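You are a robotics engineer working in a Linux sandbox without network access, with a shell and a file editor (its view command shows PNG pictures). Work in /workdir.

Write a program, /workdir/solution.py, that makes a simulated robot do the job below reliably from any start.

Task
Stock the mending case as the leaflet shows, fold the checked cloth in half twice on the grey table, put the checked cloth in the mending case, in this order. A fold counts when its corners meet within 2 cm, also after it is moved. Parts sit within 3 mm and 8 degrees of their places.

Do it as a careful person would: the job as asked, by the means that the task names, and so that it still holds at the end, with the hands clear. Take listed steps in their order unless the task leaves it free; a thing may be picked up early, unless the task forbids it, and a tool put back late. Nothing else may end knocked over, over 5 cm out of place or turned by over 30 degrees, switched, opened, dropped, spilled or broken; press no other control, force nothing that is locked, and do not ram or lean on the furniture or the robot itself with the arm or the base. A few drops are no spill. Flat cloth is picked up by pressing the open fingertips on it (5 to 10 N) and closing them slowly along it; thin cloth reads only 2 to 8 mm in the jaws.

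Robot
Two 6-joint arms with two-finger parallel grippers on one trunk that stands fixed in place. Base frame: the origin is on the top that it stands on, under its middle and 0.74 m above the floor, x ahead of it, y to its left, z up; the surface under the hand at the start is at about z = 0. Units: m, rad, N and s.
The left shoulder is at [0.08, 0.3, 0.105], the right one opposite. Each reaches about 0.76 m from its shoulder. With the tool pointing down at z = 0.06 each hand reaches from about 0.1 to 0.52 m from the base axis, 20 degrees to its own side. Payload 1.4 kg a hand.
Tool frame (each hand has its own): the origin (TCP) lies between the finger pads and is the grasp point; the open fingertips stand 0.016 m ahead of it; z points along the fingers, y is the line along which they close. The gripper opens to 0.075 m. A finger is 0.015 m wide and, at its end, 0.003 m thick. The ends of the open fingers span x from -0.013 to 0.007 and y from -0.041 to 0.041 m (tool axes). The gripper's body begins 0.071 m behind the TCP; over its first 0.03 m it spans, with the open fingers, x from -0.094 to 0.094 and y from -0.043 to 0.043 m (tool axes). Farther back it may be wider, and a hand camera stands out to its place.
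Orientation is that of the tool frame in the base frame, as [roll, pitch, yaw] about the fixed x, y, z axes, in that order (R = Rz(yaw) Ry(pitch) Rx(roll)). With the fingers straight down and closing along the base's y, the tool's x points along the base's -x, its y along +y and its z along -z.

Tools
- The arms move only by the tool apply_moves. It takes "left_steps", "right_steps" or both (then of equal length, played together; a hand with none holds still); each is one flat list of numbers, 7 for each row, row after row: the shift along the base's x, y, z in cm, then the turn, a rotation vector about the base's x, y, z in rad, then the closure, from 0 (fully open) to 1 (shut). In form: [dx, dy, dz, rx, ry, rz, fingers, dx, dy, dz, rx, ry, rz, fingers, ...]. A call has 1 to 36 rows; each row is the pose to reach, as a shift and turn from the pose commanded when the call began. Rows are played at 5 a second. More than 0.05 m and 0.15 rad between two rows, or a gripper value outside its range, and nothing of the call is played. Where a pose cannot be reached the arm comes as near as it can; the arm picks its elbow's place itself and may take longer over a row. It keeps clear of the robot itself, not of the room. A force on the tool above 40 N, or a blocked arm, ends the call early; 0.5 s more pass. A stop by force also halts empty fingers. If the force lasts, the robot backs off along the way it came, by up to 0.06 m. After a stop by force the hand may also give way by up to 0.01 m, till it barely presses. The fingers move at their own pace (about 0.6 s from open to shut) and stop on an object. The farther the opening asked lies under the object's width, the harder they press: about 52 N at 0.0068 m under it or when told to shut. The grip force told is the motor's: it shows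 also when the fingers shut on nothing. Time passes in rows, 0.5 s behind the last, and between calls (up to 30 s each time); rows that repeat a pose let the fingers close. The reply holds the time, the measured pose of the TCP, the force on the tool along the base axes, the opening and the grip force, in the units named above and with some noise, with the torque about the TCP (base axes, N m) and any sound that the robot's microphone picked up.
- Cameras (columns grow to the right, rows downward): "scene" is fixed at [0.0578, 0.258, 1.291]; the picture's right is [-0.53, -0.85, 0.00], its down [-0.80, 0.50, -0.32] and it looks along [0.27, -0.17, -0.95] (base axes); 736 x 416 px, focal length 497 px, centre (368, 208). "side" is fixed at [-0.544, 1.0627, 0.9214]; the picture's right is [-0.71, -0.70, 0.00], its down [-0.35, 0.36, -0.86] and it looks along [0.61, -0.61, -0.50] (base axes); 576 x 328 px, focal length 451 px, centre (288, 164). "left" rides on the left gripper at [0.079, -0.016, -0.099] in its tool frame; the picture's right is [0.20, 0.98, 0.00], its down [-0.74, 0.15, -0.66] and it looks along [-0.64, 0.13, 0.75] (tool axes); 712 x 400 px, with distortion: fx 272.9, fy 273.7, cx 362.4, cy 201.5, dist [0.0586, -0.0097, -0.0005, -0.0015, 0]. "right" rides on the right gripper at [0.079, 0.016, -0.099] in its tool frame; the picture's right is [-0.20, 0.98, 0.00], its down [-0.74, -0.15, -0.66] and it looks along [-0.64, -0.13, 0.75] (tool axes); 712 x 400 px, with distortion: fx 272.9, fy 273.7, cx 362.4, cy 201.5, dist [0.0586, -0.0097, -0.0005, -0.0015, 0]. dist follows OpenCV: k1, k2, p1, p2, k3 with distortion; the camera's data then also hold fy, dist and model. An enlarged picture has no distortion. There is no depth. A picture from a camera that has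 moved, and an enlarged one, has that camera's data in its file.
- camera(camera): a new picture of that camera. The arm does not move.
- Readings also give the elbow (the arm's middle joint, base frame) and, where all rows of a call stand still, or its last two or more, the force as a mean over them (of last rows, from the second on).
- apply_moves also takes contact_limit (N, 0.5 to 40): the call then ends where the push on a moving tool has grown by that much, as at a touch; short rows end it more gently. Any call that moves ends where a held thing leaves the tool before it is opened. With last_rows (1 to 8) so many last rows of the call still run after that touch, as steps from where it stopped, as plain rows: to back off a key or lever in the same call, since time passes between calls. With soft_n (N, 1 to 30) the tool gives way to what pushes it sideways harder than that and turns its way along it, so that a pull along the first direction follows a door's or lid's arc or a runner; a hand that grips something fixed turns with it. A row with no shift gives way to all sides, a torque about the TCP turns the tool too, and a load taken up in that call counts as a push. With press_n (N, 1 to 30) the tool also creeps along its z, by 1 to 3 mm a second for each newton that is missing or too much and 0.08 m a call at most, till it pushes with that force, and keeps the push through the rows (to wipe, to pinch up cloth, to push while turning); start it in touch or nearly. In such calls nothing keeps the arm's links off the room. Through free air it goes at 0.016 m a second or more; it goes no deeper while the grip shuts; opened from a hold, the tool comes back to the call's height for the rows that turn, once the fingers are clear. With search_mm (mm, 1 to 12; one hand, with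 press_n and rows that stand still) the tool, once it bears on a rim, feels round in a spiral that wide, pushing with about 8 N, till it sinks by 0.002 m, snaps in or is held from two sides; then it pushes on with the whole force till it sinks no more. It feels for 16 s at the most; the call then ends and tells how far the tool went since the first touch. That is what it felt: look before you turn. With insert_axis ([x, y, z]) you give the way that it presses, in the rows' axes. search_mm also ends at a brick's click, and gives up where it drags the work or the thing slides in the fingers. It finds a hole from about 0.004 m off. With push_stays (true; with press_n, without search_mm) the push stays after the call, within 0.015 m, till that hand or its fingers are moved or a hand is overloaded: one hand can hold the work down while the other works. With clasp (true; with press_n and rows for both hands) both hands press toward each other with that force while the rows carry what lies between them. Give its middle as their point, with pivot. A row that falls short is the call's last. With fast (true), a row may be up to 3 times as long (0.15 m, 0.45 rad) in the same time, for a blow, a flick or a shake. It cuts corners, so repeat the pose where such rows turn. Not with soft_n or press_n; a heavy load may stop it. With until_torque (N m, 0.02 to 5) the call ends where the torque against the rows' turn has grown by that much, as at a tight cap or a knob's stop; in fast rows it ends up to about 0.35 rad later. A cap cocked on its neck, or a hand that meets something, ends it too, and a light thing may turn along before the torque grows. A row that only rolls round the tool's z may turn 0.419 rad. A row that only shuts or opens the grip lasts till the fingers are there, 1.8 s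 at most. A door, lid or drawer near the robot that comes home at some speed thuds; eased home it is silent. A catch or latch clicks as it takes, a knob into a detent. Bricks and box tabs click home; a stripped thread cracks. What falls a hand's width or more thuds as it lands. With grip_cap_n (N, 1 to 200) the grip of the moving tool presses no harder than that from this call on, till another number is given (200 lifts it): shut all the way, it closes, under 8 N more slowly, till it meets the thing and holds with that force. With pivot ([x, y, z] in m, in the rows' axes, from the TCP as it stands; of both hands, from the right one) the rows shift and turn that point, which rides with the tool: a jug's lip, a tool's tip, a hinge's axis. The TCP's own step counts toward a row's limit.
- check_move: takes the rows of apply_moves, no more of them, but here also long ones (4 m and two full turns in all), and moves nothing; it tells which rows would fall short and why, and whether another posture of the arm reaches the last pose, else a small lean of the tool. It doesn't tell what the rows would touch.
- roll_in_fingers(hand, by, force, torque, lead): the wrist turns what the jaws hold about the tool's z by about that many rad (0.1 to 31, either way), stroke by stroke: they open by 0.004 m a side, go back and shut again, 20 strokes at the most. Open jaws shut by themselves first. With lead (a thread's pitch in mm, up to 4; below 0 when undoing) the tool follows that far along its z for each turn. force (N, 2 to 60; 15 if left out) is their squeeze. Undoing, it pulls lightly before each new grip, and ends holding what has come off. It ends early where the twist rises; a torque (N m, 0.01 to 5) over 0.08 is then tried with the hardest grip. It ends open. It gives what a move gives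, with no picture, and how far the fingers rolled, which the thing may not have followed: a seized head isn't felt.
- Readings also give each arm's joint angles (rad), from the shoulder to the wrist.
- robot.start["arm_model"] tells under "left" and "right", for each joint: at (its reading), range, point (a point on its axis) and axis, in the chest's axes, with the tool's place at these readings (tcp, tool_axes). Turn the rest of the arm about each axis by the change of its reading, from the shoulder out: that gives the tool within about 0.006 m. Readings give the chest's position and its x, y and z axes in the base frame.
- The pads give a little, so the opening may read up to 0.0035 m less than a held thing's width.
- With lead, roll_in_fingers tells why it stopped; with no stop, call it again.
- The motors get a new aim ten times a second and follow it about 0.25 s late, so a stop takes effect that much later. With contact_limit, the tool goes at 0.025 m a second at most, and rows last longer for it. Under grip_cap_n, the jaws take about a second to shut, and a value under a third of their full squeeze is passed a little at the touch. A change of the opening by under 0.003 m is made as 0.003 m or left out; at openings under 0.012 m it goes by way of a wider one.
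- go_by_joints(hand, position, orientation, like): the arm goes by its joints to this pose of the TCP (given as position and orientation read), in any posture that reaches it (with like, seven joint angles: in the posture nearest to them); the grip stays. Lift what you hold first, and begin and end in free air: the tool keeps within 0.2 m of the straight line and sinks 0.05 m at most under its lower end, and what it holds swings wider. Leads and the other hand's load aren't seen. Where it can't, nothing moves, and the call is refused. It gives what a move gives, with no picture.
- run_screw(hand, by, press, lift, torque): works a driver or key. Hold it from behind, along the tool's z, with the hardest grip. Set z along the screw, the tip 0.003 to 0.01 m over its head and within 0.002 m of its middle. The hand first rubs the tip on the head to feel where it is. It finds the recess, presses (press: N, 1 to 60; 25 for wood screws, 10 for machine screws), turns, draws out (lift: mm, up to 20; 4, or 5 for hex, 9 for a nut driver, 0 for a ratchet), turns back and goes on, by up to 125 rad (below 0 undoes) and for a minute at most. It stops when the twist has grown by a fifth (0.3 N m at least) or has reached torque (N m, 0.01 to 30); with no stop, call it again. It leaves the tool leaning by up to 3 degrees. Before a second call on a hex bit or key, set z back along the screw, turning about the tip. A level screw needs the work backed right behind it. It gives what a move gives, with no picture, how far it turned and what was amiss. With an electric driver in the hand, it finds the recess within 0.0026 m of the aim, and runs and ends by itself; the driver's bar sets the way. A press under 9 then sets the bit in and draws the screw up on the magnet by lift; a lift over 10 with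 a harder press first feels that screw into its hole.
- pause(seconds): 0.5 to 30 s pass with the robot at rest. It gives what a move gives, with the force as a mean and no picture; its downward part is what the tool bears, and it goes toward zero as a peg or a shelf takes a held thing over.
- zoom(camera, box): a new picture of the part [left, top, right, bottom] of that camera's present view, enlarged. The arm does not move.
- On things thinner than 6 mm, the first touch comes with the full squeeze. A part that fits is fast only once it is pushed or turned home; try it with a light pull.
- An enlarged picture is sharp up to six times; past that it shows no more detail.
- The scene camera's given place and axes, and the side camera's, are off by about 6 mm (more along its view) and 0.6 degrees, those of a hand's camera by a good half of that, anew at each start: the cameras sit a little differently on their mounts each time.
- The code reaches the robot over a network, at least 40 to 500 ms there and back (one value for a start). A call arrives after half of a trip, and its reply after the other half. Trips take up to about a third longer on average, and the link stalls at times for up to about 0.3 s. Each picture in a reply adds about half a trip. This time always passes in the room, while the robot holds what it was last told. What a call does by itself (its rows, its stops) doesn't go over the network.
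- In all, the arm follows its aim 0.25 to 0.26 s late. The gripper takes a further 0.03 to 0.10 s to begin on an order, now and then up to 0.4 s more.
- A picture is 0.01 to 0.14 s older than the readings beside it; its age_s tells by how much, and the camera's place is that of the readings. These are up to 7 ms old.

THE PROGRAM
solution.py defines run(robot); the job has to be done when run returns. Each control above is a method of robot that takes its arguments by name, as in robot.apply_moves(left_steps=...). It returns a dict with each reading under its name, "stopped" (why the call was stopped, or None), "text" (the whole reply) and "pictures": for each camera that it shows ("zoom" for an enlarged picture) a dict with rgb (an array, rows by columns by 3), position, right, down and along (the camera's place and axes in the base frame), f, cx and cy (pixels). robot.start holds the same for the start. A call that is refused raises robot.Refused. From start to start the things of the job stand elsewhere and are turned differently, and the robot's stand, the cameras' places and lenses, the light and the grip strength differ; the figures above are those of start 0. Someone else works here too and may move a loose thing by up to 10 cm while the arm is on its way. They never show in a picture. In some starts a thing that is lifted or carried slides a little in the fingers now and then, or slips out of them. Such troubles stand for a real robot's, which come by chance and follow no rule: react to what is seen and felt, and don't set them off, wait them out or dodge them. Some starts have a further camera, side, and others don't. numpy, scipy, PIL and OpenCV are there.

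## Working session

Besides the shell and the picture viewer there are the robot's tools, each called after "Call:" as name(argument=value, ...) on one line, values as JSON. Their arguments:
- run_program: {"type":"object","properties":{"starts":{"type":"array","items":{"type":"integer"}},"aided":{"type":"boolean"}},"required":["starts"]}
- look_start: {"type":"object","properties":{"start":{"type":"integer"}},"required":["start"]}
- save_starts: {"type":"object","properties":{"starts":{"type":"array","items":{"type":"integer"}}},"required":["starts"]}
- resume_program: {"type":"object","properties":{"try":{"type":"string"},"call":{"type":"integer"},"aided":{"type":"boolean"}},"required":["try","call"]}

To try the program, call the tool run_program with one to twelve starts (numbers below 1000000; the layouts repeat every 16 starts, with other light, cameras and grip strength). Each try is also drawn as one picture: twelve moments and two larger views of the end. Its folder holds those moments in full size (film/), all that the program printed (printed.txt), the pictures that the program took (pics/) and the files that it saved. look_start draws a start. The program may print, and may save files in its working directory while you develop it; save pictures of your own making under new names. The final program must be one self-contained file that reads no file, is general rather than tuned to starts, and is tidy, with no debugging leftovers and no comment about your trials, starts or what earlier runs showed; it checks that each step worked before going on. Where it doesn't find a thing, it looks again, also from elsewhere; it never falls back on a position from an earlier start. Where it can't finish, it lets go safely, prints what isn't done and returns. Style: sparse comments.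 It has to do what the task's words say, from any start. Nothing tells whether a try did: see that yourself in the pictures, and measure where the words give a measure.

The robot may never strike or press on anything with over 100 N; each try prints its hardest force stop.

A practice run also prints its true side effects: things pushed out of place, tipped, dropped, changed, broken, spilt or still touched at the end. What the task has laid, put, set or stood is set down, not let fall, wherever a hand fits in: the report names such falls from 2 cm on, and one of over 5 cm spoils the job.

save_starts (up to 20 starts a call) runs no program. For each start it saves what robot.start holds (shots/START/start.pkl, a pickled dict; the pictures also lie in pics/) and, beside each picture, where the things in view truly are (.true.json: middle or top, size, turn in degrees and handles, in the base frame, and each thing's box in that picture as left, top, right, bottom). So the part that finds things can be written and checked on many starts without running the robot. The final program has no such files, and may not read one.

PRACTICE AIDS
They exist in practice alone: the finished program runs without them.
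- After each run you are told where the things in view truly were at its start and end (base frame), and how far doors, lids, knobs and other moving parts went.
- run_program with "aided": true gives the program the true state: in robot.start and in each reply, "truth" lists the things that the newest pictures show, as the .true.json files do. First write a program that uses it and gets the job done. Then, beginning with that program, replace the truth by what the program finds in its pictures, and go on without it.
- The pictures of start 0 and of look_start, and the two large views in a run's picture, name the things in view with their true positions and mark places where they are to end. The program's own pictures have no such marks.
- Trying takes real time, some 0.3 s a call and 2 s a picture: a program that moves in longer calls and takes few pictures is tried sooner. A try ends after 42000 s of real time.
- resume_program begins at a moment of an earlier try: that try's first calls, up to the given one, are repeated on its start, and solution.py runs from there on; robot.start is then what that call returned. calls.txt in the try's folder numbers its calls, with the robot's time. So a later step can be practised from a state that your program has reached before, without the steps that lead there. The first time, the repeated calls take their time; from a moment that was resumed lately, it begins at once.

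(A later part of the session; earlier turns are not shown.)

```bash
cd /workdir && cat src/7_cloth.py
```

```text
# -------------------------------------------------------- seeing the cloth

CLOTH, LAYER = .333, .00105


def cloth_evidence(views, points, doubt=.2):
    """Above zero where the views show blue at the points, below zero where they show none."""
    points, evidence = points + 2 * LAYER * Z, 0
    for view in views:
        pixels, weight = view.project(points), view.eye[2] / ((points - view.eye) ** 2).sum(-1)
        evidence = evidence + weight * (lookup(view.blueness, pixels) - doubt) * view.shows(pixels)
    return evidence


class Sheet:
    """The rectangle round the cloth, and the share of it that the cloth fills."""

    def __init__(self, frame, size, filled=1.):
        self.frame, self.size, self.filled = frame, np.array(size), filled
    def __repr__(self): return f'sheet {np.round(place(self.frame)[:2] * 1000)} {heading(self.frame[:3, 0]):.2f} {np.round(self.size * 1000)} {self.filled:.2f}'  #D

    def folds(self, play=.04, filled=.78):
        """How often the cloth is folded in half; None if its outline fits no such folds."""
        halved = self.size < .75 * CLOTH
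        return halved.sum() if self.filled > filled and (abs(self.size - CLOTH / (1 + halved)) < play).all() else None

    def points(self, spare=0.):
        return apply(self.frame, grid(*[np.linspace(-half, half, 12) for half in self.size / 2 + spare], [0]))

    def edges(self):
        """For each edge: a frame in its middle with x inward, and the cloth's length and width from there."""
        return [(self.frame @ pose(0 * Z, rot(i * PI / 2 * Z)) @ pose(-self.size[i % 2] / 2 * X), *np.roll(self.size, i))
                for i in range(4)]

    def facing(self, direction):
        """The same rectangle with its x axis as near to the direction as can be."""
        edge, *size = max(self.edges(), key=lambda each: each[0][:3, 0] @ direction)
        return Sheet(pose(place(self.frame), edge), size, self.filled)

    def arc(self, drift, turn):
        """Closely spaced motions that drift and turn the cloth evenly; the drift turns along with the cloth."""
        middle = place(self.frame)
        shares = np.pad(np.linspace(0, 1, int((norm(drift) + .11 * abs(turn)) / .011) + 2), 2, 'edge')
        chords = (shares * np.sinc(shares * turn / 2 / PI))[:, None] * (rot(np.outer(shares * turn / 2, Z)) @ drift)
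        return pose(middle + chords, rot(np.outer(shares * turn, Z))) @ pose(-middle)

    def tows(self, drift, turn):
        """Spots by which to tow the cloth so that friction turns it as asked, each with the drift that fits it."""
        middle = place(self.frame)
        rests, spots = (self.points(spare) - middle for spare in (-.01, -.035))
        drifts = drift + grid(span(.24, .01), span(.24, .01), [0])
        drags = unit(drifts[:, None] + turn * np.cross(Z, rests))
        force, moment = drags.mean(1), np.cross(rests, drags)[..., 2:].mean(1)
        off_line = abs(force @ np.cross(Z, spots).T - moment) / (norm(force)[:, None] + 1e-6)
        misfit = norm(drifts - drift)[:, None] + 5 * off_line + .2 * abs(unit(force) @ spots.T - .04)
        return zip(misfit.min(0), middle + spots, drifts[misfit.argmin(0)])


def find_sheet(views, room, direction):
    step = .0015
    along_x, along_y = span(TABLE_HALF[0], step), span(TABLE_HALF[1], step)
    points = room.grounded(apply(room.table, grid(along_x, along_y, [0]))).reshape(len(along_x), -1, 3)
    blue = (cloth_evidence(views, points) > 0).astype(np.uint8)
    blue[blue > 0] = body_distance(points[blue > 0] + .01 * Z) > .01
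    blue = cv2.morphologyEx(blue, cv2.MORPH_OPEN, np.ones((3, 3)))
    blue = cv2.morphologyEx(blue, cv2.MORPH_CLOSE, cv2.getStructuringElement(cv2.MORPH_ELLIPSE, (31, 31)))
    _, labels, stats, _ = cv2.connectedComponentsWithStats(blue)
    areas = np.r_[0, stats[1:, cv2.CC_STAT_AREA]] * step ** 2
    if areas.max() < .004:
        return None
    middle, size, degrees = cv2.minAreaRect(points[labels == areas.argmax(), :2].astype(np.float32))
    return Sheet(planar(np.array([*middle, np.radians(degrees)])), size, areas.max() / np.prod(size)).facing(direction)


def find_corner(views, guess, along, across, reach=.03):
    """The corner near the guess from which the cloth extends along and across; None if there is none."""
    for outside, inside, step, turns in ((reach + .02, reach + .04, .002, span(.24, .06)), (.032, .06, .0008, span(.15, .025))):
        steps = np.arange(-outside, inside, step)
        fits = []
        for turn in turns:
            axes = np.array([along, across]) @ rot(turn * Z).T
            evidence = cloth_evidence(views, guess + grid(steps, steps) @ axes, .08).reshape(len(steps), -1) * step ** 2
            sums = evidence[::-1, ::-1].cumsum(0).cumsum(1)[::-1, ::-1]
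            offset = steps[[*np.unravel_index(sums.argmax(), sums.shape)]] - step / 2
            fits.append((sums.max() - evidence.clip(0).sum(), (evidence > 0).sum() * step ** 2, offset, axes))
        _, area, offset, (along, across) = max(fits, key=lambda fit: fit[0])
        if area < .0004 or offset.min() < .006 - outside:
            return None
        guess = guess + offset @ [along, across]
    return guess


# ----------------------------------------------------------------- folding

PINCH_FORCE, PEAK_FORCE, PIN_FORCE = 9, 18, 3.5
T = dict(roll=1, first=.042, fan=(.78,), half=.164)  #D


def squeeze(rig, poses, opening, shut=.001, cap=200):
    """Shut the fingers slowly while the hands take the poses given for each opening."""
    openings = np.r_[np.linspace(opening, .012, 10)[1:], np.full(8, shut)]
    for _ in range(4):
        try:
            return rig.play({arm: ([posed(max(each, .01)) for each in openings], openings)
                             for arm, posed in poses.items()}, grip_cap_n=cap)
        except Stopped as stop:
            # Cloth that gives way between the fingers is reported as a lost hold.
            if 'left the tool' not in str(stop):
                raise
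            openings = openings[openings <= max(shut, *(arm.gap for arm in poses))]


class Fold:
    """Both hands pinch up the far end of the cloth and bring it onto the other end."""

    def __init__(self, rig, sheet):
        self.rig, self.arms = rig, rig.arms
        edge, _, width = min(sheet.edges(), key=lambda each: each[0][0, 0])
        self.onward = edge[:3, 0]
        self.corners = {arm: place(edge) - width / 2 * self.inward(arm) for arm in self.arms}
        self.insets, self.splays = dict(zip(self.arms, self.INSETS)), dict(zip(self.arms, self.SPLAYS))

    def inward(self, arm):
        return np.cross(Z, self.onward) * (1 if arm is self.rig.left else -1)

    def tool(self, arm, onward, height, tilt=0., opening=0.):
        """The pose with the rear fingertip at this place from the hand's corner; a tilt points the fingers back."""
        turn = rot(tilt * np.cross(Z, self.onward))
        matrix = turn @ hand_down(heading(self.inward(arm)), self.splays[arm])
        point = self.corners[arm] + self.insets[arm] * self.inward(arm) + onward * self.onward
        return at_tip(point + (height + .006 * abs(matrix[2, 0])) * Z + opening / 2 * turn @ self.onward, matrix)

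    def go(self, *stops, arms=None, step=.012, opening=None):
        self.rig.carry({arm: [self.tool(arm, *stop) for stop in stops] for arm in arms or self.arms}, step, opening)

    def see_corners(self, arms, toward, reach=.03):
        overview = self.rig.look(np.vstack([corner + grid([-.1, .1], [-.1, .1], [0]) for corner in self.corners.values()]))
        for arm in arms:
            corner = find_corner([arm.look(), overview], self.corners[arm], toward * self.onward, self.inward(arm), reach)
            dev_corner(arm, corner)  #D
            if corner is None:
                raise Trouble('a corner of the cloth is not where it should be')
            self.corners[arm] = corner

    def spacing(self):
        return norm(self.corners[self.rig.left] - self.corners[self.rig.right])

    def square_up(self, middle):
        spacing, self.onward = self.spacing() + self.STRETCH, -X
        self.corners = {arm: middle - spacing / 2 * self.inward(arm) for arm in self.arms}

    def within_reach(self):
        """Splay the hands as far as they need to reach their corners; returns whether that is enough."""
        for arm in self.arms:
            while not arm.reaches(np.array([self.tool(arm, -.016, height) for height in (-.01, .02)]), .08).all():
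                self.splays[arm] += .04
                if self.splays[arm] > .82:
                    return False
        return True

    def take_up(self):
        arms = self.arms
        for arm in arms:
            arm.set_opening(.04)
            arm.travel(*arm.leaning([shifted(self.tool(arm, .05, .05), -.07 * (self.LAYERS - 1) * self.inward(arm))]))
        for attempt in range(4):
            self.pinch(arms, attempt)
            dev('GAP', *[arm.gap * 1000 for arm in self.arms])  #D
            arms = [arm for arm in self.arms if arm.gap < 1.3 * LAYER]
            if not arms:
                return
        raise Trouble('the fingers did not catch the cloth')

    def pinch(self, arms, attempt):
        """Gather the edge between one fingertip on the cloth and one that sweeps in from beside it."""
        depth = .031 + .001 * self.LAYERS
        opening = depth + .008 + .002 * attempt

        def tool(arm, height, gap):
            if self.LAYERS == 1:
                return self.tool(arm, depth - opening, height, -.03, gap)
            return self.tool(arm, depth, height, -.0022 / max(gap, .025), -gap)

        for arm in arms:
            arm.set_opening(opening)
        self.rig.carry({arm: [tool(arm, .04, opening)] for arm in arms})
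        self.see_corners(arms, 1)
        self.within_reach()
        for arm in arms:
            arm.settle(tool(arm, .002 + .005 * self.LAYERS, opening))
        self.rig.play({arm: ([arm.pressing(tool(arm, 0, opening), PINCH_FORCE * share) for share in (0, .3, .6, 1, 1)], None)
                       for arm in arms})
        dev_now(self.rig, 'pressed'); dev_look(arms)  #D
        squeeze(self.rig, {arm: lambda gap, arm=arm: arm.pressing(tool(arm, 0, gap), PINCH_FORCE) for arm in arms}, opening)
        dev_now(self.rig, 'shut'); dev_look(arms)  #D
        self.rig.carry({arm: [shifted(arm.tool, height * Z) for height in (0, .012)] for arm in arms}, .006)

    def settle(self, *stop):
        for arm in self.arms:
            arm.settle(self.tool(arm, *stop), .008)

    def pin_and_open(self, onward, toward, opening):
        """Hold the cloth down with one finger while the other one opens, a little higher, onward or back."""
        openings = np.r_[0, 0, np.linspace(0, opening, 7)]
        forces = np.minimum(2 * np.arange(9), PIN_FORCE)
        self.rig.play({arm: ([arm.pressing(self.tool(arm, onward + min(toward, 0) * gap, 0, -.07 * toward, gap), force)
                              for gap, force in zip(openings, forces)], openings) for arm in self.arms})
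        self.rig.carry({arm: [shifted(arm.tool, height * Z) for height in (.006, .05)] for arm in self.arms}, .008)
        dev_now(self.rig, 'open')  #D

    def stroke(self, onward, toward, length):
        self.go(*[(onward - .012, .05, -.08 * toward)] * 3, opening=0)
        self.go((onward - .012, .014, -.08 * toward), (onward, .008, -.08 * toward), step=.008)
        self.pin_and_open(onward, toward, length)

    def leave(self):
        self.rig.carry({arm: [shifted(arm.goal, .02 * Z), shifted(arm.goal, .05 * Z - .06 * self.inward(arm))] for arm in self.arms})
        [arm.look() for arm in self.arms]  #D


class FirstFold(Fold):
    """The cloth is lifted and laid down turned over, so that the crease left by the pinch ends up lying flat."""
    LAYERS, INSETS, SPLAYS, STRETCH = 1, (.021, .021), (.15, .15), .011
    SHORT, SKEW, ALONG = .018, .018, .009

    def aim_at_other_end(self):
        """Take the corners of the lying end as the goal, as far as the spacing of the held ones allows."""
        (left, right), spacing = self.arms, self.spacing()
        self.see_corners(self.arms, 1, .05)
        dev_held(self.arms); dev_now(self.rig, 'aimed')  #D
        self.corners[right] = self.corners[right] + self.SKEW * self.onward
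        across = unit(self.corners[right] - self.corners[left])
        middle = (self.corners[left] + self.corners[right]) / 2 + self.ALONG * across
        self.onward = np.cross(across, Z)
        self.corners = {left: middle - spacing / 2 * across, right: middle + spacing / 2 * across}
        self.within_reach()

    def make(self, beside):
        self.take_up()
        self.go((.02, .08, .1), (.02, .16, .4))
        self.square_up(beside + [.47, .19, 0])
        self.go((.01, .27, .8), (.01, .34, 1.1), (.01, .34, 1.1))
        dev_now(self.rig, 'hanging'); self.rig.look()  #D
        self.splays = dict(zip(self.arms, self.SPLAYS))
        self.go((.035, .31, 1), (.075, .28, .8), (.2, .16, .3))
        dev_now(self.rig, 'trailing'); dev_look(self.arms)  #D
        self.corners = {arm: corner + .045 * self.onward for arm, corner in self.corners.items()}
        self.go((.115, .12, .1), (.06, .06))
        short = self.SHORT
        self.aim_at_other_end()
        arc = [(short + back, height) for back, height in ((.028, .06), (.011, .032), (.009, .03))]
        self.go(arc[0], arc[1], arc[1])
        self.aim_at_other_end()
        self.go(arc[2], (short + .002, .012))
        self.settle(short, .007)
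        dev_now(self.rig, 'down'); dev_look(self.arms)  #D
        gaps = np.array([.008, .02, .035, .05, .05])
        self.rig.play({arm: ([self.tool(arm, short - .85 * gap, .008, 0, gap) for gap in gaps], gaps) for arm in self.arms})
        dev_now(self.rig, 'wide'); dev_look(self.arms)  #D
        self.go((short - .044, .04, 0, .05), step=.008)
        dev_now(self.rig, 'open'); dev_look(self.arms)  #D
        self.go(*[(short - .007, .04)] * 2, opening=0)
        self.settle(short - .007, .022)
        self.rig.play({arm: ([arm.pressing(self.tool(arm, short - .014 + height / 3, height), force) for height, force in
                              ((.016, 0), (.012, 1), (.008, 2), (.004, 3), (.002, 4), (.002, 4), (.002, 0), (.01, 0))], None) for arm in self.arms})
        dev_now(self.rig, 'flat')  #D
        self.leave()
        return Sheet(pose(np.mean([*self.corners.values()], 0) - CLOTH / 4 * X), [CLOTH / 2, CLOTH])


class SecondFold(Fold):
    """The far end is turned over onto the near one. The right hand has the corners, the left one the first fold."""
    LAYERS, INSETS, SPLAYS, STRETCH = 2, (.028, .027), (.6, .55), .005
    TILT, HALF, LANDING = .35, .164, -.028

    def tool(self, arm, onward, height, tilt=0., opening=0.):
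        return super().tool(arm, onward, height, tilt * (T['roll'] if arm is self.rig.right and tilt > 0 else 1), opening)

    def see_corners(self, arms, toward, reach=.03):
        """The raised first fold looks nearer than it is, so its corner is put at the known width."""
< truncated lines 283-307 >
...      guess = self.corners[right] - T['half'] * self.onward + .005 * Z
            crease = find_corner([self.rig.look(guess + grid([-.12, .12], [-.12, .12], [0]))], guess, self.onward, self.inward(right))
            goal = self.LANDING if crease is None else onward + 2.1 * (guess - crease) @ self.onward
            dev('NOTE roll', onward * 1000, crease is not None and (guess - crease) @ self.onward * 1000, goal * 1000)  #D
            goal = np.clip(.75 * goal + .25 * self.LANDING, self.LANDING - .02, self.LANDING + .006)
            onward += max(goal - onward, 0) * share
        self.settle(onward, .02, self.TILT)
        return onward

    def make(self, beside):
        self.take_up()
        self.go((.05, .08))
        self.square_up(beside + [.28, .16, 0])
        self.splays = dict(zip(self.arms, (.68, .44)))
        dev_now(self.rig, 'lift'); dev_look(self.arms)  #D
        self.go((-.14, .17, .3), (-.18, .17, .5))
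        self.go((-.14, .11, .4))
        self.go((-.085, .05, self.TILT))
        dev_now(self.rig, 'low')  #D
        self.track_lying_end(.05)
        self.insets = dict(zip(self.arms, np.add(self.INSETS, [-.003, .003])))
        dev_held(self.arms)  #D
        self.go((self.LANDING - .042, .03, self.TILT))
        onward = self.roll_to_middle()
        self.settle(onward, .01, self.TILT)
        dev_now(self.rig, 'down'); dev_step(self)  #D
        self.stroke_open(onward)
        self.leave()
        return Sheet(pose(self.corners[self.rig.right] + CLOTH / 4 * (X + Y)), [CLOTH / 2, CLOTH / 2])

    def stroke_open(self, onward):
        """Let go of the pinched ridge, which now lies folded back, and stroke it flat."""
        gaps = np.array([.008, .014, .02, .02])
        self.rig.play({arm: ([self.tool(arm, onward + gap / 2, .01, self.TILT, -gap) for gap in gaps], gaps) for arm in self.arms})
        dev_now(self.rig, 'wide')  #D
        self.go((onward + .022, .02, self.TILT, -.02), (onward + .035, .05, .2, -.02), step=.006)
        dev_now(self.rig, 'open'); dev_step(self)  #D
        left, right = self.arms
        self.insets = {left: .022, right: T['first']}
        self.stroke(onward - .02, 1, .066)
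        dev_step(self)  #D
        self.leave()
        self.see_corners([right], -1)
        self.arms, self.insets[right], self.splays[right], along = [right], 0, .2, self.onward
        for angle in T['fan']:
            self.onward = rot(angle * Z) @ along
            self.stroke(-.058, 1, .072)


TOW_PATH = [(.11, -.015, 0), (0, 0, 0), (-.055, .018, 0), (-.102, -.008, 0), (-.106, -.055, 0), (-.086, -.095, 0)]


def astride(corner, lean, inward, height, gap):
    """The pose over a corner with the inner fingertip at this place and the outer one a little lower."""
    turn = rot(-.003 / max(gap + .003, .024) * Y)
    return corner @ at_tip([inward, 0, height] - gap / 2 * turn @ X, turn @ hand_down(-PI / 2, lean))


class Folder:
    """Folds the cloth and lays it in the case."""

    def __init__(self, rig):
        self.rig, self.room, self.failures = rig, rig.room, 0
        self.sheet = self.peak = None
        self.tray = self.room.case @ pose(TRAY_MIDDLE, rot(PI / 2 * Z))
        self.beside = max(self.tray[1, 3] + .15, .55 * self.tray[1, 3] + .08) * Y

    def survey(self):
        """See all of the cloth, with a hand camera too where the scene camera's sight is blocked."""
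        rig = self.rig
        area = self.sheet.points(.04) if self.sheet else self.room.free_spots(.05)
        direction, views = self.sheet.frame[:3, 0] if self.sheet else X, []
        for attempt in range(5):
            if attempt < 2:
                for arm in rig.arms:
                    arm.stand_aside(area)
                views = [rig.look(area + .3 * (area - area.mean(0)))]
            else:
                views += self.look_closer(area[cloth_evidence(views, area) == 0] if self.sheet else area)
            self.sheet = find_sheet(views, self.room, direction)
            area = self.sheet.points(.015) if self.sheet else self.room.free_spots(.05)
            if self.sheet and (cloth_evidence(views, area) == 0).mean() <= .02 * attempt:
                dev_cloth(self.sheet)  #D
                return self.sheet
        raise Trouble('the cloth was not found')

    def look_closer(self, points):
        for arm in sorted(self.rig.arms, key=lambda arm: norm(points.mean(0) - place(arm.root))):
            tools = arm.viewpoints(points.mean(0), (.24, .42), 1500, .025)
            tools = tools[tools[:, 2, 3] > .1]
            with suppress(Trouble):
                arm.go_to_any(tools[np.argsort(.01 * arm.effort(tools) - arm.sees(tools, points).mean(1))])
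                return [arm.look()]
        return []

    def slides(self, goal, turn):
        """Fingertip spots, drift and turn of slides toward the goal, best first. An open cloth needs both hands."""
        rig, sheet, middle = self.rig, self.sheet, place(self.sheet.frame)
        long = sheet.size > .75 * CLOTH
        across = Y if long.all() else sheet.frame[:3, long.argmax()] * np.sign(sheet.frame[1, long.argmax()])
        choices = []
        for part in (turn, .75 * turn, turn / 2, 0):
            drift, left_over = rot(-part / 2 * Z) @ (goal - middle) / np.sinc(part / 2 / PI), .12 * abs(turn - part)
            if long.any():
                lead = .06 * unit(drift)[0] * long.all()
                choices += [(left_over + abs(ahead - lead) / 2, dict(zip(rig.arms, middle + ahead * X + np.outer([.12, -.12], across))),
                             drift, part) for ahead in span(.06 if long.all() else .03, .03)]
            if not long.all():
                choices += [(left_over + misfit + .01 * norm(spot - place(arm.root)), {arm: spot}, fitting, part)
                            for misfit, spot, fitting in sheet.tows(drift, part) for arm in rig.arms]
        return [choice[1:] for choice in sorted(choices, key=lambda choice: choice[0])]

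    def plan_slides(self, goal, turn):
        """The cloth's motions and the hands' ways for the slides that there is room for."""
        def room_round(points):
            return np.minimum(self.room.distance(points), body_distance(points)).min()

        def ways_for(arm, points, turns):
            for twist in (0, .5, -.5, 1, -1):
                yaws = heading(arm.outward(points.mean(0))) + turns - turns.mean() + twist
                way = np.array(arm.leaning(at_tip(points, hand_down(yaws))))
                if arm.clearance(shifted(way, (.01 + points[0, 2]) * Z), 0, alone=True).min() > .012:
                    yield way

        def apart(ways):
            joints = [backward(arm.root, way) for arm, way in zip(self.rig.arms, ways)]
            return min(self.rig.left.apart(*joints).min(), .04) if ways[1:] else .04

        area, offered = self.sheet.points(-.008) + .012 * Z, []
        for spots, drift, part in self.slides(goal, turn):
            if offered.count(set(spots)) == (2 if self.sheet.folds() else 5):
                continue
            motions = self.sheet.arc(drift, part)
            tracks = {arm: self.room.grounded(apply(motions, [spot])[:, 0]) for arm, spot in spots.items()}
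            if any(abs(norm(flat(track - place(arm.root))) - .39).max() > .2 for arm, track in tracks.items()):
                continue
            if room_round(apply(motions, area)) < min(room_round(area) - .005, .005):
                continue
            ways = max(product(*(ways_for(arm, track, heading(motions[:, :3, 0])) for arm, track in tracks.items())),
                       key=apart, default=None)
            if ways and apart(ways) > .02:
                offered.append(set(spots))
                yield motions, dict(zip(spots, ways))

    def slide(self, goal, turn):
        """Slide the cloth along an arc under the fingertips."""
        rig = self.rig
        for motions, ways in self.plan_slides(goal, turn):
            with suppress(Trouble):
                for arm in rig.arms:
                    if arm not in ways:
                        arm.stand_aside(apply(motions[::4], self.sheet.points(.05)).reshape(-1, 3))
                for arm, way in ways.items():
                    arm.set_opening(0)
                    arm.travel(arm.raised(way[0], .05))
                if rig.allows({arm: [*way, arm.raised(way[-1], .06)] for arm, way in ways.items()}):
                    break
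        else:
            raise Trouble('there is no room to slide the cloth')
        rig.carry({arm: [shifted(way[0], .01 * Z)] for arm, way in ways.items()})
        rig.play({arm: ([arm.pressing(tool, min(2 * row, 3)) for row, tool in enumerate(way)], None)
                  for arm, way in ways.items()})
        rig.carry({arm: [shifted(way[-1], .05 * Z)] for arm, way in ways.items()})
        self.sheet.frame = motions[-4] @ self.sheet.frame
        dev('slide', goal, turn, *[arm.side for arm in ways], *[tip(w[[0, -1]])[:, :2].round(2).ravel() for w in ways.values()], 'expect', self.sheet)  #D
        self.survey()

    def arrange(self, goal, yaw, play=.016):
        for attempt in range(7):
            turn = rotvec(pose(goal, rot(yaw * Z)) @ inverse(self.sheet.frame))[2]
            if max(.13 * abs(turn), norm(place(self.sheet.frame) - goal)) < play + .003 * attempt:
                return
            self.slide(goal, turn)
        raise Trouble('the cloth does not slide')

    def fold(self, kind):
        if kind is FirstFold:
            self.sheet = self.sheet.facing(X)
            self.arrange(self.beside + [.3, .16, 0], 0)
        else:
            self.arrange(self.beside + [.285, .125, 0], -PI / 2)
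        fold = kind(self.rig, self.sheet)
        if not fold.within_reach():
            raise Trouble('the cloth is out of reach')
        dev('splays', *fold.splays.values()); save_state(self, self.rig, f'ready{kind.LAYERS}')  #D
        self.sheet = fold.make(self.beside)
        self.survey()

    def fold_twice(self):
        folds = self.survey().folds()
        while folds != 2:
            if folds is None:
                raise Trouble('the cloth does not lie flat and square')
            self.fold((FirstFold, SecondFold)[folds])
            if self.sheet.folds() != folds + 1:
                raise Trouble('a fold did not come out right')
            save_state(self, self.rig, f'fold{folds + 1}')  #D
            folds += 1

    def pinch_peak(self, arm, depth):
        """Take hold of the corner where both folds meet. Returns its frame, with x along the diagonal."""
        peak = min((edge @ pose(-width / 2 * Y, rot(PI / 4 * Z)) for edge, _, width in self.sheet.edges()),
                   key=lambda corner: norm(place(corner) - self.peak))
        peak[:3, 3], opening = self.room.grounded(place(peak)), depth + .008
        leans = np.arange(0, .9, .02)
        tools = astride(peak, leans, depth, .025, opening)
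        lean = leans[(arm.reaches(tools, .08) + np.minimum(arm.clearance(tools, opening), .015)).argmax()]
        arm.set_opening(opening)
        arm.travel(*arm.leaning([astride(peak, lean, depth, .05, opening)]))
        arm.settle(astride(peak, lean, depth, .025, opening))
        arm.look()  #D
        arm.follow([arm.pressing(astride(peak, lean, depth, height, opening), share * PEAK_FORCE)
                    for height, share in ((.014, 0), (.008, 0), (.004, .3), (.004, .7), (.004, 1), (.004, 1))])
        squeeze(self.rig, {arm: lambda gap: arm.pressing(
            astride(peak, lean, depth + min(opening - gap, .01), .004, gap), PEAK_FORCE)}, opening, 0, 25)
        arm.look(); dev_cloth('shut')  #D
        with suppress(Stopped):
            self.rig.carry({arm: [shifted(arm.tool, height * Z) for height in (0, .035)]})
        dev('GAP', arm.gap * 1000); arm.look(); dev_cloth('lifted')  #D
        if arm.gap < .7 * LAYER:
            raise Trouble('the fingers did not catch the folded cloth')
        return peak

    def draw_in(self, depth):
        """Tow the cloth over the side wall of the case, and swing it round so that it ends square to the tray."""
        rig, arm = self.rig, self.rig.right
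        rig.left.stand_aside(grid(np.linspace(.1, .55, 8), np.linspace(-.4, .2, 12), [0]))
        peak = inverse(self.tray) @ self.pinch_peak(arm, depth)
        trailing, way = apply(peak, .15 * X), []
        for stop in [stop for stop in TOW_PATH[:-3] if stop[0] < peak[0, 3]] + TOW_PATH[-3:]:
            for spot in np.linspace(place(peak), stop, int(norm(stop - place(peak)) / .011) + 2)[1:]:
                peak = pose(spot, rot(heading(trailing - spot) * Z))
                trailing = apply(peak, .15 * X)
                way.append(self.tray @ peak @ at_tip([.04, 0, .043], hand_down(-PI / 2)))
        try:
            rig.carry({arm: way + [shifted(way[-1], self.tray[:3, :3] @ [.002, .012, -.03])]})
        finally:
            self.peak = tip(arm.tool)
        arm.look(); dev_cloth('laid'); dev('GAP', arm.gap * 1000)  #D
        arm.follow([shifted(arm.goal, gap / 4 * Z) for gap in (.012, .02, .03)], [.012, .02, .03])
        arm.withdraw()
        self.sheet.frame = self.tray

    def overhang(self):
        square = Sheet(inverse(self.tray) @ self.sheet.frame, [CLOTH / 2] * 2)
        return abs(square.points()[:, :2]).max() - (CASE_SIDE - WALL)

    def stow(self):
        if self.failures:
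            self.survey()
        if self.peak is None:
            self.arrange(flat(apply(self.tray, [.275, .02, 0])), -PI / 2, .025)
            self.peak = place(self.sheet.frame) + CLOTH / 4 * (X - Y)
            save_state(self, self.rig, 'slid')  #D
        if self.overhang() > .05:
            self.draw_in(.045 + .004 * self.failures)
            self.survey()
        for _ in range(3):
            dev('NOTE overhang', self.overhang() * 1000)  #D
            if self.overhang() < .004:
                return
            self.slide(flat(place(self.tray)), PI / 4 - (heading(self.sheet.frame[:3, 0]) + PI / 4) % (PI / 2))
        if self.overhang() > .01:
            raise Trouble('the cloth does not lie inside the case')

    def recover(self):
        """Lower what the hands hold, open them and lift them clear."""
        for arm in self.rig.arms:
            arm.retake_aim()
        holding = [arm for arm in self.rig.arms if arm.opening < .002 and arm.gap > .7 * LAYER]
        if holding:
            with suppress(Trouble):
                self.rig.carry({arm: [shifted(arm.goal, min(.02 - tip(arm.goal)[2], 0) * Z)] for arm in holding})
        for arm in self.rig.arms:
            if arm in holding or tip(arm.tool)[2] < .04:
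                arm.set_opening(max(arm.gap, .03))
                arm.withdraw()

    def persist(self, step):
        for self.failures in range(4):
            try:
                return step()
            except Trouble as trouble:
                dev('TROUBLE', trouble, [(x.name, x.lineno) for x in traceback.extract_tb(trouble.__traceback__)])  #D
                reason = trouble
                self.recover()
        raise reason
```

```bash
cd /workdir && sed -n 280,312p src/7_cloth.py; cat x/c19.py; cat mock.py | head -80; cat f4.py; cat x/var.py
```

```text
    def see_corners(self, arms, toward, reach=.03):
        """The raised first fold looks nearer than it is, so its corner is put at the known width."""
        super().see_corners(arms, toward, reach)
        left, right = self.arms
        if left in arms:
            width = (self.corners[left] - self.corners[right]) @ self.inward(right)
            dev('NOTE width', width * 1000)  #D
            self.corners[left] = self.corners[left] + (CLOTH / 2 - width) * self.inward(right)

    def track_lying_end(self, reach=.03):
        """Follow the lying end, which the pull drags along and turns a little."""
        (left, right), before = self.arms, dict(self.corners)
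        self.see_corners([right], -1, reach)
        turn = rot((before[right] - self.corners[right])[1] / CLOTH * Z)
        self.onward = turn @ self.onward
        self.corners[left] = self.corners[right] + turn @ (before[left] - before[right])

    def roll_to_middle(self):
        """Pull level until the new fold has rolled to the middle; it moves half as far as the hands."""
        right, onward = self.rig.right, self.LANDING - .028
        for share in (.55, 1):
            self.settle(onward, .021, self.TILT)
            before = self.corners[right]
            with suppress(Trouble):
                self.track_lying_end()
            onward += (before - self.corners[right]) @ self.onward
            guess = self.corners[right] - T['half'] * self.onward + .005 * Z
            crease = find_corner([self.rig.look(guess + grid([-.12, .12], [-.12, .12], [0]))], guess, self.onward, self.inward(right))
            goal = self.LANDING if crease is None else onward + 2.1 * (guess - crease) @ self.onward
            dev('NOTE roll', onward * 1000, crease is not None and (guess - crease) @ self.onward * 1000, goal * 1000)  #D
            goal = np.clip(.75 * goal + .25 * self.LANDING, self.LANDING - .02, self.LANDING + .006)
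            onward += max(goal - onward, 0) * share

def run(robot):
  try:
    n,rig=ready(robot); T.update(now=1,room=1); T.update(VAR.get(n,{})); dev('VAR',VAR.get(n)); virtual_parts(rig); f=Folder(rig)
    f.persist(f.fold_twice)
  except Exception as e: dev('CRASH',repr(e),[(x.name,x.lineno) for x in traceback.extract_tb(e.__traceback__)])
"""mock.py starts...: dry-run the built solution.py's cloth main with ideal kinematics and vision"""
import sys,pickle,os,types,numpy as np
src=open('/workdir/solution.py').read()
for n in map(int,sys.argv[1:]):
    M=types.ModuleType('sol'); sys.modules['sol']=M; G=M.__dict__; exec(compile(src,'solution.py','exec'),G)
    start=pickle.load(open(f'/workdir/shots/{n}/start.pkl','rb')); os.makedirs('/tmp/mock',exist_ok=True); os.chdir('/tmp/mock')
    R=G['Rotation']; pose=G['pose']
    class Robot:
        class Refused(Exception): pass
        def __init__(s):
            s.start=start; s.r={k:v for k,v in start.items() if k!='pictures'}; s.r['text']=''; s.r['stopped']=None
        def apply_moves(s,**k):
            for h in ('left','right'):
                if h+'_steps' in k:
                    rows=np.array(k[h+'_steps']).reshape(-1,7); d=np.diff(np.vstack([np.zeros(7),rows]),axis=0)
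                    assert len(rows)<=36 and np.isfinite(rows).all()
                    if np.linalg.norm(d[:,:3],axis=1).max()>5 or np.linalg.norm(d[:,3:6],axis=1).max()>.15: raise s.Refused('row too long')
                    l=rows[-1]; s.r[h+'_position']=np.array(s.r[h+'_position'])+l[:3]/100
                    s.r[h+'_orientation']=(R.from_rotvec(l[3:6])*R.from_euler('xyz',s.r[h+'_orientation'])).as_euler('xyz'); s.r[h+'_finger_gap']=max(.075*(1-l[6]),.003)
            s.r['clock']+=len(rows)/5+.8; return dict(s.r)
        def check_move(s,**k): return dict(text='')
        def pause(s,**k): return dict(s.r)
        def camera(s,**k): return dict(s.r)
        def go_by_joints(s,**k): return dict(s.r)
    G['Arm'].look=lambda s,p=None:None; G['Rig'].look=lambda s,p=None:None
    G['find_corner']=lambda v,g,*a,**k:g; G['dev_now']=lambda *a:None; G['save_state']=lambda *a:None; G['true_corners']=lambda r:None
    def fs(views,room,d):
        f=sys._getframe(1).f_locals['self']
        return f.sheet or G['Sheet'](pose(G['apply'](room.case,[.1,.36,0]),G['rot'](.2*G['Z'])),[.34,.34],.93)
    G['find_sheet']=fs; G['cloth_evidence']=lambda v,p:np.ones(len(p))
    for f in ('left_behind',): G[f]=lambda *a:False
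    G['run'](Robot()); print('==',n); os.system("grep -v '^[0-9]* [0-9]*s    ' log.txt | grep -E 'TIGHT|CRASH|slide|END|TROUBLE' | cut -c1-210")
import sys,os,re,numpy as np
for r in sorted(os.listdir('runs')):
    if not re.match(sys.argv[1],r): continue
    o=[];first=last=None
    for l in open(f'runs/{r}/log.txt'):
        w=l.split()[2:]
        if w[:2]==['NOTE','roll']: o.append('r'+','.join(x if x=='False' else str(round(float(x))) for x in w[2:4]))
        if w[:1]==['cloth'] and '@' in l:
            m=re.search(r'@\S+ (.*) \| max (\d+)',l); last=f'[{m[1]}]M{m[2]}'; first=first or last
    print(r[:3],r[9:],*o,first,last)
VAR={n:dict(roll=2.4) for n in range(300)}
```

```bash
cd /workdir && diff old/7_cloth_v8.py src/7_cloth.py; cat f6.py; cat src/dev_hooks.py
```

```text
98c98
< T = dict()  #D
---
> T = dict(roll=1, first=.042, fan=(.78,), half=.164)  #D
277a278,280
>     def tool(self, arm, onward, height, tilt=0., opening=0.):
>         return super().tool(arm, onward, height, tilt * (T['roll'] if arm is self.rig.right and tilt > 0 else 1), opening)
> 
304c307
<             guess = self.corners[right] - self.HALF * self.onward + .005 * Z
---
>             guess = self.corners[right] - T['half'] * self.onward + .005 * Z
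332c335
<         return Sheet(pose(np.mean([*self.corners.values()], 0) + CLOTH / 4 * X), [CLOTH / 2, CLOTH / 2])
---
>         return Sheet(pose(self.corners[self.rig.right] + CLOTH / 4 * (X + Y)), [CLOTH / 2, CLOTH / 2])
336,337c339,340
<         gaps = np.array([.008, .016, .026, .036, .036])
<         self.rig.play({arm: ([self.tool(arm, onward, .01, self.TILT, gap) for gap in gaps], gaps) for arm in self.arms})
---
>         gaps = np.array([.008, .014, .02, .02])
>         self.rig.play({arm: ([self.tool(arm, onward + gap / 2, .01, self.TILT, -gap) for gap in gaps], gaps) for arm in self.arms})
339c342
<         self.go((onward, .032, .1, .036), (onward, .05, 0, .036), step=.006)
---
>         self.go((onward + .022, .02, self.TILT, -.02), (onward + .035, .05, .2, -.02), step=.006)
341,343c344,353
<         for inset in (.029, .015):
<             self.insets[self.rig.right] = inset
<             self.stroke(onward - .016, 1, .06)
---
>         left, right = self.arms
>         self.insets = {left: .022, right: T['first']}
>         self.stroke(onward - .02, 1, .066)
>         dev_step(self)  #D
>         self.leave()
>         self.see_corners([right], -1)
>         self.arms, self.insets[right], self.splays[right], along = [right], 0, .2, self.onward
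>         for angle in T['fan']:
>             self.onward = rot(angle * Z) @ along
>             self.stroke(-.058, 1, .072)
import sys,os,re,numpy as np
vec=lambda ws:np.array([[float(x) for x in w.split(',')] for w in ws if w!='|'])
f=lambda v:','.join('%d'%x for x in v)
for r in sorted(os.listdir('runs')):
    if not re.match(sys.argv[1],r): continue
    N={}
    for l in open(f'runs/{r}/log.txt'):
        w=l.split()[2:]
        if w[:1]==['now']:
            if w[1]=='pressed': N={}
            k=w[1]
            while k in N: k+="'"
            N[k]=vec(w[2:])
        if w[:1]==['cloth'] and '@' in l: break
    if "open''" not in N: continue
    print(r[:3],r[9:],*[f"{k[:2]} {f(N[k][0]-N[k][5])}/{f(N[k][3]-N[k][5])}" for k in('pressed','shut','down')],'|',*[f"{f((N[k][0]-N[k][1:3].mean(0)))}/{f((N[k][3]-N[k][1:3].mean(0)))}" for k in('down','wide','open',"open'","open''")])


import pickle, time, sys, traceback
np.set_printoptions(precision=4, suppress=True, linewidth=250)
D = dict(n=0, clock=0, truth=[], log=None, views=None, nv=0, all={})
def dev(*a, level=1):
    if D['log'] is None: D['log'] = open('log.txt', 'w')
    def f(x):
        if isinstance(x, (np.ndarray, float, np.floating)): return np.round(np.asarray(x, float), 1 if np.nanmax(np.abs(x), initial=0) > 3.2 else 4)
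        return x
    if level <= 2: print(f"{D['n']} {D['clock']:.0f}s", ' ' * (level - 1) * 3, *map(f, a), file=D['log'], flush=True)
def keep(view, camera):
    if D['views'] is None: D['views'] = open('views.pkl', 'wb')
    rig = camera.rig; arm = getattr(rig, camera.name) if camera.name != 'scene' else None
    who = [f.name for f in traceback.extract_stack()[-7:-2] if f.name not in ('look', 'take')]
    view.number = D['nv']; D['nv'] += 1
    pickle.dump(dict(n=D['n'], camera=camera.name, focal=view.focal, centre=view.centre, frame=view.frame, cast=view.cast, screens=view.screens, truth=D['truth'], who=who,
                     case=rig.room.case, table=rig.room.table, leaflet=rig.room.leaflet, tool=arm and arm.tool, mount=arm and arm.mount, gap=arm and arm.gap, read=arm and arm.read_joints(),
                     held=arm and arm.held and (arm.held.name, arm.held.foot, arm.held.axis), parts=[(p.name, p.foot, p.axis, p.known) for p in rig.room.parts]), D['views']); D['views'].flush()
    dev('view', view.number, camera.name, who[-1], level=2)
def note_call(rig, control, arguments, reply):
    D['n'] += 1; D['clock'] = reply.get('clock', D['clock'])
    if control in ('zoom', 'camera'): D['truth'] = reply.get('truth', []); rig.room.case is not None and true_corners(rig)
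    if control == 'apply_moves':
        extra = [l for l in reply['text'].split('\n') if not l.startswith(('left_', 'right_', 'clock', 'chest', 'truth')) and 'joints allow' not in l]
        opts = {k: v for k, v in arguments.items() if 'steps' not in k}
        for h in ('left', 'right'):
            if h + '_steps' in arguments:
                dev('move', h[0], len(arguments[h + '_steps']) // 7, opts or '', place(getattr(rig, h).tool) * 1000, 'F', reply[h + '_contact_force'], 'gap', reply[h + '_finger_gap'], reply[h + '_finger_force'], *extra, level=1 if extra and not opts else 2)
def save_state(obj, rig, tag):
    robot, rig.robot = rig.robot, None
    def plain(o, memo={}):
        return o
    class P(pickle.Pickler):
        def persistent_id(self, o):
            return o.__name__ if isinstance(o, type) and globals().get(o.__name__) is o and o.__module__ == Rig.__module__ else None
    with open(f'state_{tag}.pkl', 'wb') as f: P(f).dump(obj)
    rig.robot = robot; dev('STATE', tag)
def load_state(data):
    import io
    class U(pickle.Unpickler):
        def persistent_load(self, name): return globals()[name]
    return U(io.BytesIO(data)).load()
def resume(robot):
    robot.start = {**robot.start, **robot.pause(seconds=.5)} if 'left_position' not in robot.start else robot.start
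    st = min(map(load_state, globals().get('STATES') or [STATE]), key=lambda s: sum(norm(np.array(getattr(s, 'rig', s).reading[k]) - robot.start[k]) for k in ('left_position', 'right_position')) + .01 * abs(getattr(s, 'rig', s).reading['clock'] - robot.start['clock'])); rig = getattr(st, 'rig', st); rig.robot = robot; rig.call('pause', seconds=.5)
    for a in rig.arms:
        a.opening = a.gap if a.read('finger_force') < 3 else 0
        if norm(place(a.aim) - place(a.read_pose)) > .012: a.retake_aim()
    return st, rig
def dev_cloth(tag):
    for c in D['truth']:
        if c['name'] == 'checked cloth':
            C = np.array(c['own_corners']) * 1000; d = np.sort(norm(C[:, None] - C)[np.triu_indices(4, 1)]); d = d[d < 120]
            show = lambda v: ','.join(str(int(round(x))) for x in v)
            if len(d) == 2:
                text = ' '.join(f'{i}{j}:{show(C[j, :2] - C[i, :2])} z{show(C[[i, j], 2])}' for i in range(4) for j in range(i + 1, 4) if norm(C[i] - C[j]) < 120)
            elif len(d) == 6: text = f'@{show(C[:, :2].mean(0))} ' + ' '.join(f'{i}:{show(C[i] - C[0])}' for i in (3, 2, 1))
            else: text = ' '.join(map(show, C))
            dev('cloth', tag, '|', text, '| max', int(d.max(initial=0)), c['top_z'], c['lies_open'])
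def true_corners(rig):
    for c in D['truth']:
        if c['name'] == 'mending case' and 'top' in c: D['tcase'] = np.array([c['top'][0] - .18, c['top'][1], 0])
    for c in D['truth']:
        if c['name'] == 'checked cloth' and 'tcase' in D: return apply(rig.room.case, np.array(c['own_corners']) - D['tcase'])
def dev_corner(arm, corner):
    C = true_corners(arm.rig)
    if corner is None: dev('corner', arm.side, None)
    elif C is not None:
        e = (C - corner) * 1000; dev('corner', arm.side[0], traceback.extract_stack()[-3].name, *[f'{i}:{x[0]:.0f},{x[1]:.0f},{x[2]:.0f}' for i, x in enumerate(e) if norm(x) < 45])
def dev_held(arms):
    C = true_corners(arms[0].rig)
    if C is not None: dev('held', *[f'{a.side[0]}{i}:{x[0]:.0f},{x[1]:.0f},{x[2]:.0f}' for a in arms for i, x in enumerate(apply(inverse(a.tool), C) * 1000) if norm(x) < 70], 'gaps', *[a.gap * 1000 for a in arms])
def dev_now(rig, tag):
    if T.get('now'): rig.call('camera', camera='scene'); C = true_corners(rig); dev('now', tag, *[f'{x[0]:.0f},{x[1]:.0f},{x[2]:.0f}' for x in C * 1000], '|', *[f'{x[0]:.0f},{x[1]:.0f},{x[2]:.0f}' for a in rig.arms for x in [tip(a.tool) * 1000]])
def dev_room(arm, tools):
    if not T.get('room'): return
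    j = backward(arm.root, np.array(tools)); hand = np.vstack([finger_balls(arm.gap), HAND_BALLS * arm.mirror]); sets = (*LINK_BALLS, hand)
    pts = np.concatenate([apply(f, b[:, :3]) for f, b in zip(links(arm.root, j), sets)], 1)
    d = arm.room.distance(pts) - np.vstack(sets)[:, 3]; own = self_clearance(arm.side, j, hand).min(); m = np.minimum(j - LOWER, UPPER - j).min()
    if d.min() < .012 or own < .012 or m < .02: dev('TIGHT', arm.side[0], [f.name for f in traceback.extract_stack()[-6:-2]], round(d.min() * 1000), pts.reshape(-1, 3)[d.argmin()].round(2), 'own', round(own * 1000), 'range', round(m, 2))
def virtual_parts(rig):
    rig.room.parts = [Part(n, apply(rig.room.case, [*SEATS[n][:2], SEATS[n][3]])) for n in ORDER]
def dev_look(arms):
    if T.get('look'): [arm.look() for arm in arms]
def dev_drop(st):
    arm = st.arm; name = arm.held.name
    if name not in T.get('drop', {}): return
    share = T['drop'].pop(name); x, y, top, bottom = SEATS[name]
    def follow(tools, *a, **k):
        del arm.follow; arm.follow(tools[:max(1, int(share * len(tools)))])
    arm.follow = follow
    try: arm.go_to_any(shifted(st.standing_poses(st.seat(name))[0], (top - bottom + .016) * Z))
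    except Trouble: arm.__dict__.pop('follow', 0)
    if T.get('tilt'):
        for lean in (.7, .5, .3):
            t = shifted(arm.goal @ pose(0 * Z, rot(-lean * Y)), .005 * Z)
            if arm.clearance([t], held=arm.held)[0] > .003: arm.glide(t); break
    arm.follow([arm.goal] * 4, [arm.held.shape.width + .02] * 4); arm.opening = 0
    dev('DROP', arm.held.moved(arm.tool)); arm.opening = arm.gap; raise Trouble('dropped')
Arm.halted = False
def dev_step(fold):
    fold.rig.look(fold.corners[fold.rig.right] + grid([-.06, .19], [-.05, .2], [0])); [arm.look() for arm in fold.arms]
```

```bash
cd /workdir && sed -n 1,467p src/5_robot.py | grep -n "def " ; grep -n -A16 "def pressing" src/5_robot.py; grep -n -A22 "def leaning" src/5_robot.py; grep -n -A8 "def hand_down" src/*.py; grep -n -A25 "def carry" src/5_robot.py; python3 -u mock.py 0
```

```text
12:def picture_frame(picture):
17:def screened(points, eye, centres, radii):
25:    def __init__(self, rig, name):
32:    def pixels(self, local):
35:    def take(self, frame, screens, points=None):
51:    def __init__(self, rig, side):
62:    def read(self, key):
65:    def take_reading(self):
68:    def read_joints(self):
71:    def true_joints(self, read_pose):
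76:    def joints(self):
80:    def tool(self):
84:    def goal(self):
88:    def gap(self):
92:    def other(self):
95:    def outward(self, point):
98:    def reaches(self, tools, margin=.015):
101:    def aim_for(self, tools):
105:    def look(self, points=None):
116:    def bulk(self, joints):
122:    def apart(self, joints, other_joints):
126:    def clearance(self, tools, gap=None, held=None, without=None, alone=False):
148:    def sweep(self, stops):
159:    def raised(self, tool, height):
166:    def ways(self, start, end):
175:    def travel(self, end, margin=.014):
190:    def steps(self, aims, openings):
198:    def follow(self, tools, openings=None, **options):
201:    def glide(self, end, step=.015, **options):
204:    def withdraw(self, distance=.055):
210:    def quiver(self, tools, strengths):
215:    def settle(self, end, step=.015):
219:    def pressing(self, tool, force):
225:    def leaning(self, tools):
234:    def set_opening(self, opening, rows=2, **options):
239:    def retake_aim(self):
246:    def viewpoints(self, target, distances, count=400, margin=.02):
256:    def sees(self, tools, points):
262:    def effort(self, tools):
265:    def gets_to(self, tool):
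276:    def go_to_any(self, tools):
280:    def stand_aside(self, points):
293:    def calibrate(self, sightings):
298:        def model(unknown):
301:        def misses(shares):
311:def strides(way, step, turn):
316:def paced(way):
330:    def __init__(self, robot):
336:    def call(self, control, **arguments):
349:    def allows(self, ways):
359:    def play(self, plans, **options):
384:    def carry(self, ways, step=.012, opening=None):
393:    def look(self, points=None):
402:def varied(arm, tools, seen):
409:def calibrate_on_case(arm, centre):
434:def learn_room(rig):
438:    def find_furniture(view):
219:    def pressing(self, tool, force):
220-        """The pose to command so that the soft joints press the fingertips down with this force."""
221-        joints = backward(self.root, tool)
222-        levers = (tip(forward(self.root, joints + 1e-4 * np.eye(6))) - tip(tool))[:, 2] / 1e-4
223-        return forward(self.root, joints - force * levers / STIFFNESS)
224-
225-    def leaning(self, tools):
226-        """The poses, smoothly leant outward about the fingertips where they are out of reach."""
227-        leans, rows = np.arange(0, 1.2, .03), np.arange(len(tools))
228-        axes = np.cross(self.outward(tip(np.array(tools))), Z)
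229-        needed = np.array([leans[self.reaches(swung(tool, np.outer(leans, axis)), .04).argmax()]
230-                           for tool, axis in zip(tools, axes)])
231-        needed = (needed - .05 * abs(rows[:, None] - rows)).max(1)
232-        return [swung(tool, lean * axis) for tool, lean, axis in zip(tools, needed, axes)]
233-
234-    def set_opening(self, opening, rows=2, **options):
235-        start = min(self.gap, OPEN) if self.opening < self.gap - .002 else self.opening
225:    def leaning(self, tools):
226-        """The poses, smoothly leant outward about the fingertips where they are out of reach."""
227-        leans, rows = np.arange(0, 1.2, .03), np.arange(len(tools))
228-        axes = np.cross(self.outward(tip(np.array(tools))), Z)
229-        needed = np.array([leans[self.reaches(swung(tool, np.outer(leans, axis)), .04).argmax()]
230-                           for tool, axis in zip(tools, axes)])
231-        needed = (needed - .05 * abs(rows[:, None] - rows)).max(1)
232-        return [swung(tool, lean * axis) for tool, lean, axis in zip(tools, needed, axes)]
233-
234-    def set_opening(self, opening, rows=2, **options):
235-        start = min(self.gap, OPEN) if self.opening < self.gap - .002 else self.opening
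236-        openings = np.r_[np.linspace(start, opening, rows + 1)[1:], opening, opening]
237-        return self.follow([self.goal] * len(openings), openings, **options)
238-
239-    def retake_aim(self):
240-        """Command the present pose anew: pressing and stops leave the commanded one uncertain."""
241-        self.aim, self.halted = self.read_pose, False
242-        with suppress(Trouble):
243-            self.rig.call('go_by_joints', hand=self.side, position=self.read('position').tolist(),
244-                          orientation=self.read('orientation').tolist(), like=self.read('joint angles').tolist())
245-
246-    def viewpoints(self, target, distances, count=400, margin=.02):
247-        """Free tool poses from which the camera has the target in front of the fingers."""
src/1_geometry.py:110:def hand_down(yaw, lean=0.):
src/1_geometry.py-111-    """Fingers down, camera looking along yaw; a positive lean points them ahead."""
src/1_geometry.py-112-    return rot(np.multiply.outer(yaw, Z)) @ rot(-np.multiply.outer(lean, Y)) @ DOWN
src/1_geometry.py-113-
src/1_geometry.py-114-
src/1_geometry.py-115-def tip(tools):
src/1_geometry.py-116-    return place(tools) + TIP * tools[..., :3, 2]
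src/1_geometry.py-117-
src/1_geometry.py-118-
384:    def carry(self, ways, step=.012, opening=None):
385-        """Move the hands in step through their lists of poses."""
386-        rows = {arm: [arm.goal] for arm in ways}
387-        for stops in zip(*ways.values()):
388-            count = max(len(line(rows[arm][-1], stop, step, .07)) for arm, stop in zip(ways, stops))
389-            for arm, stop in zip(ways, stops):
390-                rows[arm] += line(rows[arm][-1], stop, 1, PI, count)
391-        self.play({arm: (arm.leaning(tools[1:] + tools[-1:]), opening) for arm, tools in rows.items()})
392-
393-    def look(self, points=None):
394-        """A view from the scene camera with the arms masked out."""
395-        screens = [ring(centre, radius, 10)[0] for arm in self.arms for centres, radii in [arm.bulk(arm.joints)]
396-                   for centre, radius in zip(apply(inverse(self.scene.frame), centres), radii)]
397-        view, _ = self.scene.take(self.scene.frame, screens, points)
398-        keep(view, self.scene)  #D
399-        return view
400-
401-
402-def varied(arm, tools, seen):
403-    """The tool poses, first those whose posture differs most from the postures seen."""
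404-    joints = backward(arm.root, tools)
405-    novelty = np.min([norm((joints - old) * [1.5, 1.5, 1, 1, 1.5, .45]) for old in seen], 0)
406-    return tools[np.argsort(.12 * arm.effort(tools) - novelty)]
407-
408-
409-def calibrate_on_case(arm, centre):
== 0
16 27s  slide [0.3    0.1698 0.    ] -0.2 left right [0.33 0.34 0.29 0.29] [0.33 0.1  0.25 0.06] expect sheet [307. 174.] 0.02 [340. 340.] 0.93
32 62s  TIGHT r ['fold', 'make', 'take_up', 'pinch'] -4 [ 0.5  -0.03  0.02] own 212 range 0.52
33 63s  TIGHT r ['make', 'take_up', 'pinch', 'squeeze'] -4 [ 0.51 -0.03  0.02] own 211 range 0.45
34 68s  TIGHT r ['make', 'take_up', 'pinch', 'carry'] -4 [ 0.47 -0.03  0.02] own 208 range 0.41
35 69s  TIGHT r ['fold', 'make', 'go', 'carry'] 4 [ 0.49 -0.02  0.03] own 209 range 0.43
67 151s  slide [0.285  0.1348 0.    ] -1.5708 left right [0.32 0.3  0.4  0.13] [0.32 0.06 0.16 0.13] expect sheet [288. 135.] -1.50 [166. 333.] 1.00
82 185s  TIGHT r ['fold', 'make', 'take_up', 'pinch'] -4 [ 0.42 -0.08  0.02] own 218 range 0.61
83 187s  TIGHT r ['make', 'take_up', 'pinch', 'squeeze'] -4 [ 0.42 -0.08  0.02] own 217 range 0.59
84 191s  TIGHT r ['make', 'take_up', 'pinch', 'carry'] -1 [ 0.41 -0.08  0.02] own 215 range 0.59
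89 205s  TIGHT r ['fold', 'make', 'go', 'carry'] 12 [ 0.28 -0.02  0.07] own 138 range 1.07
91 210s  TIGHT r ['settle', 'settle', 'quiver', 'follow'] 2 [ 0.27 -0.02  0.06] own 122 range 1.04
93 216s  TIGHT r ['settle', 'settle', 'quiver', 'follow'] 2 [ 0.26 -0.02  0.06] own 118 range 1.03
95 222s  TIGHT r ['settle', 'settle', 'quiver', 'follow'] 1 [ 0.26 -0.03  0.06] own 112 range 1.02
97 229s  TIGHT r ['settle', 'settle', 'quiver', 'follow'] -5 [ 0.26 -0.02  0.05] own 112 range 1.02
98 232s  TIGHT r ['fold_twice', 'fold', 'make', 'stroke_open'] -1 [ 0.25 -0.02  0.05] own 112 range 1.02
99 233s  TIGHT r ['make', 'stroke_open', 'go', 'carry'] 5 [ 0.25 -0.02  0.06] own 101 range 1.0
107 255s  CRASH LinAlgError('SVD did not converge') [('run', 2501), ('persist', 2349), ('fold_twice', 2261), ('fold', 2253), ('make', 2094), ('stroke_open', 2114), ('stroke', 1977), ('pin_and_open', 1969), ('pl
numpy/linalg/_linalg.py:2431: RuntimeWarning: invalid value encountered in det
  r = _umath_linalg.det(a, signature=signature)
```

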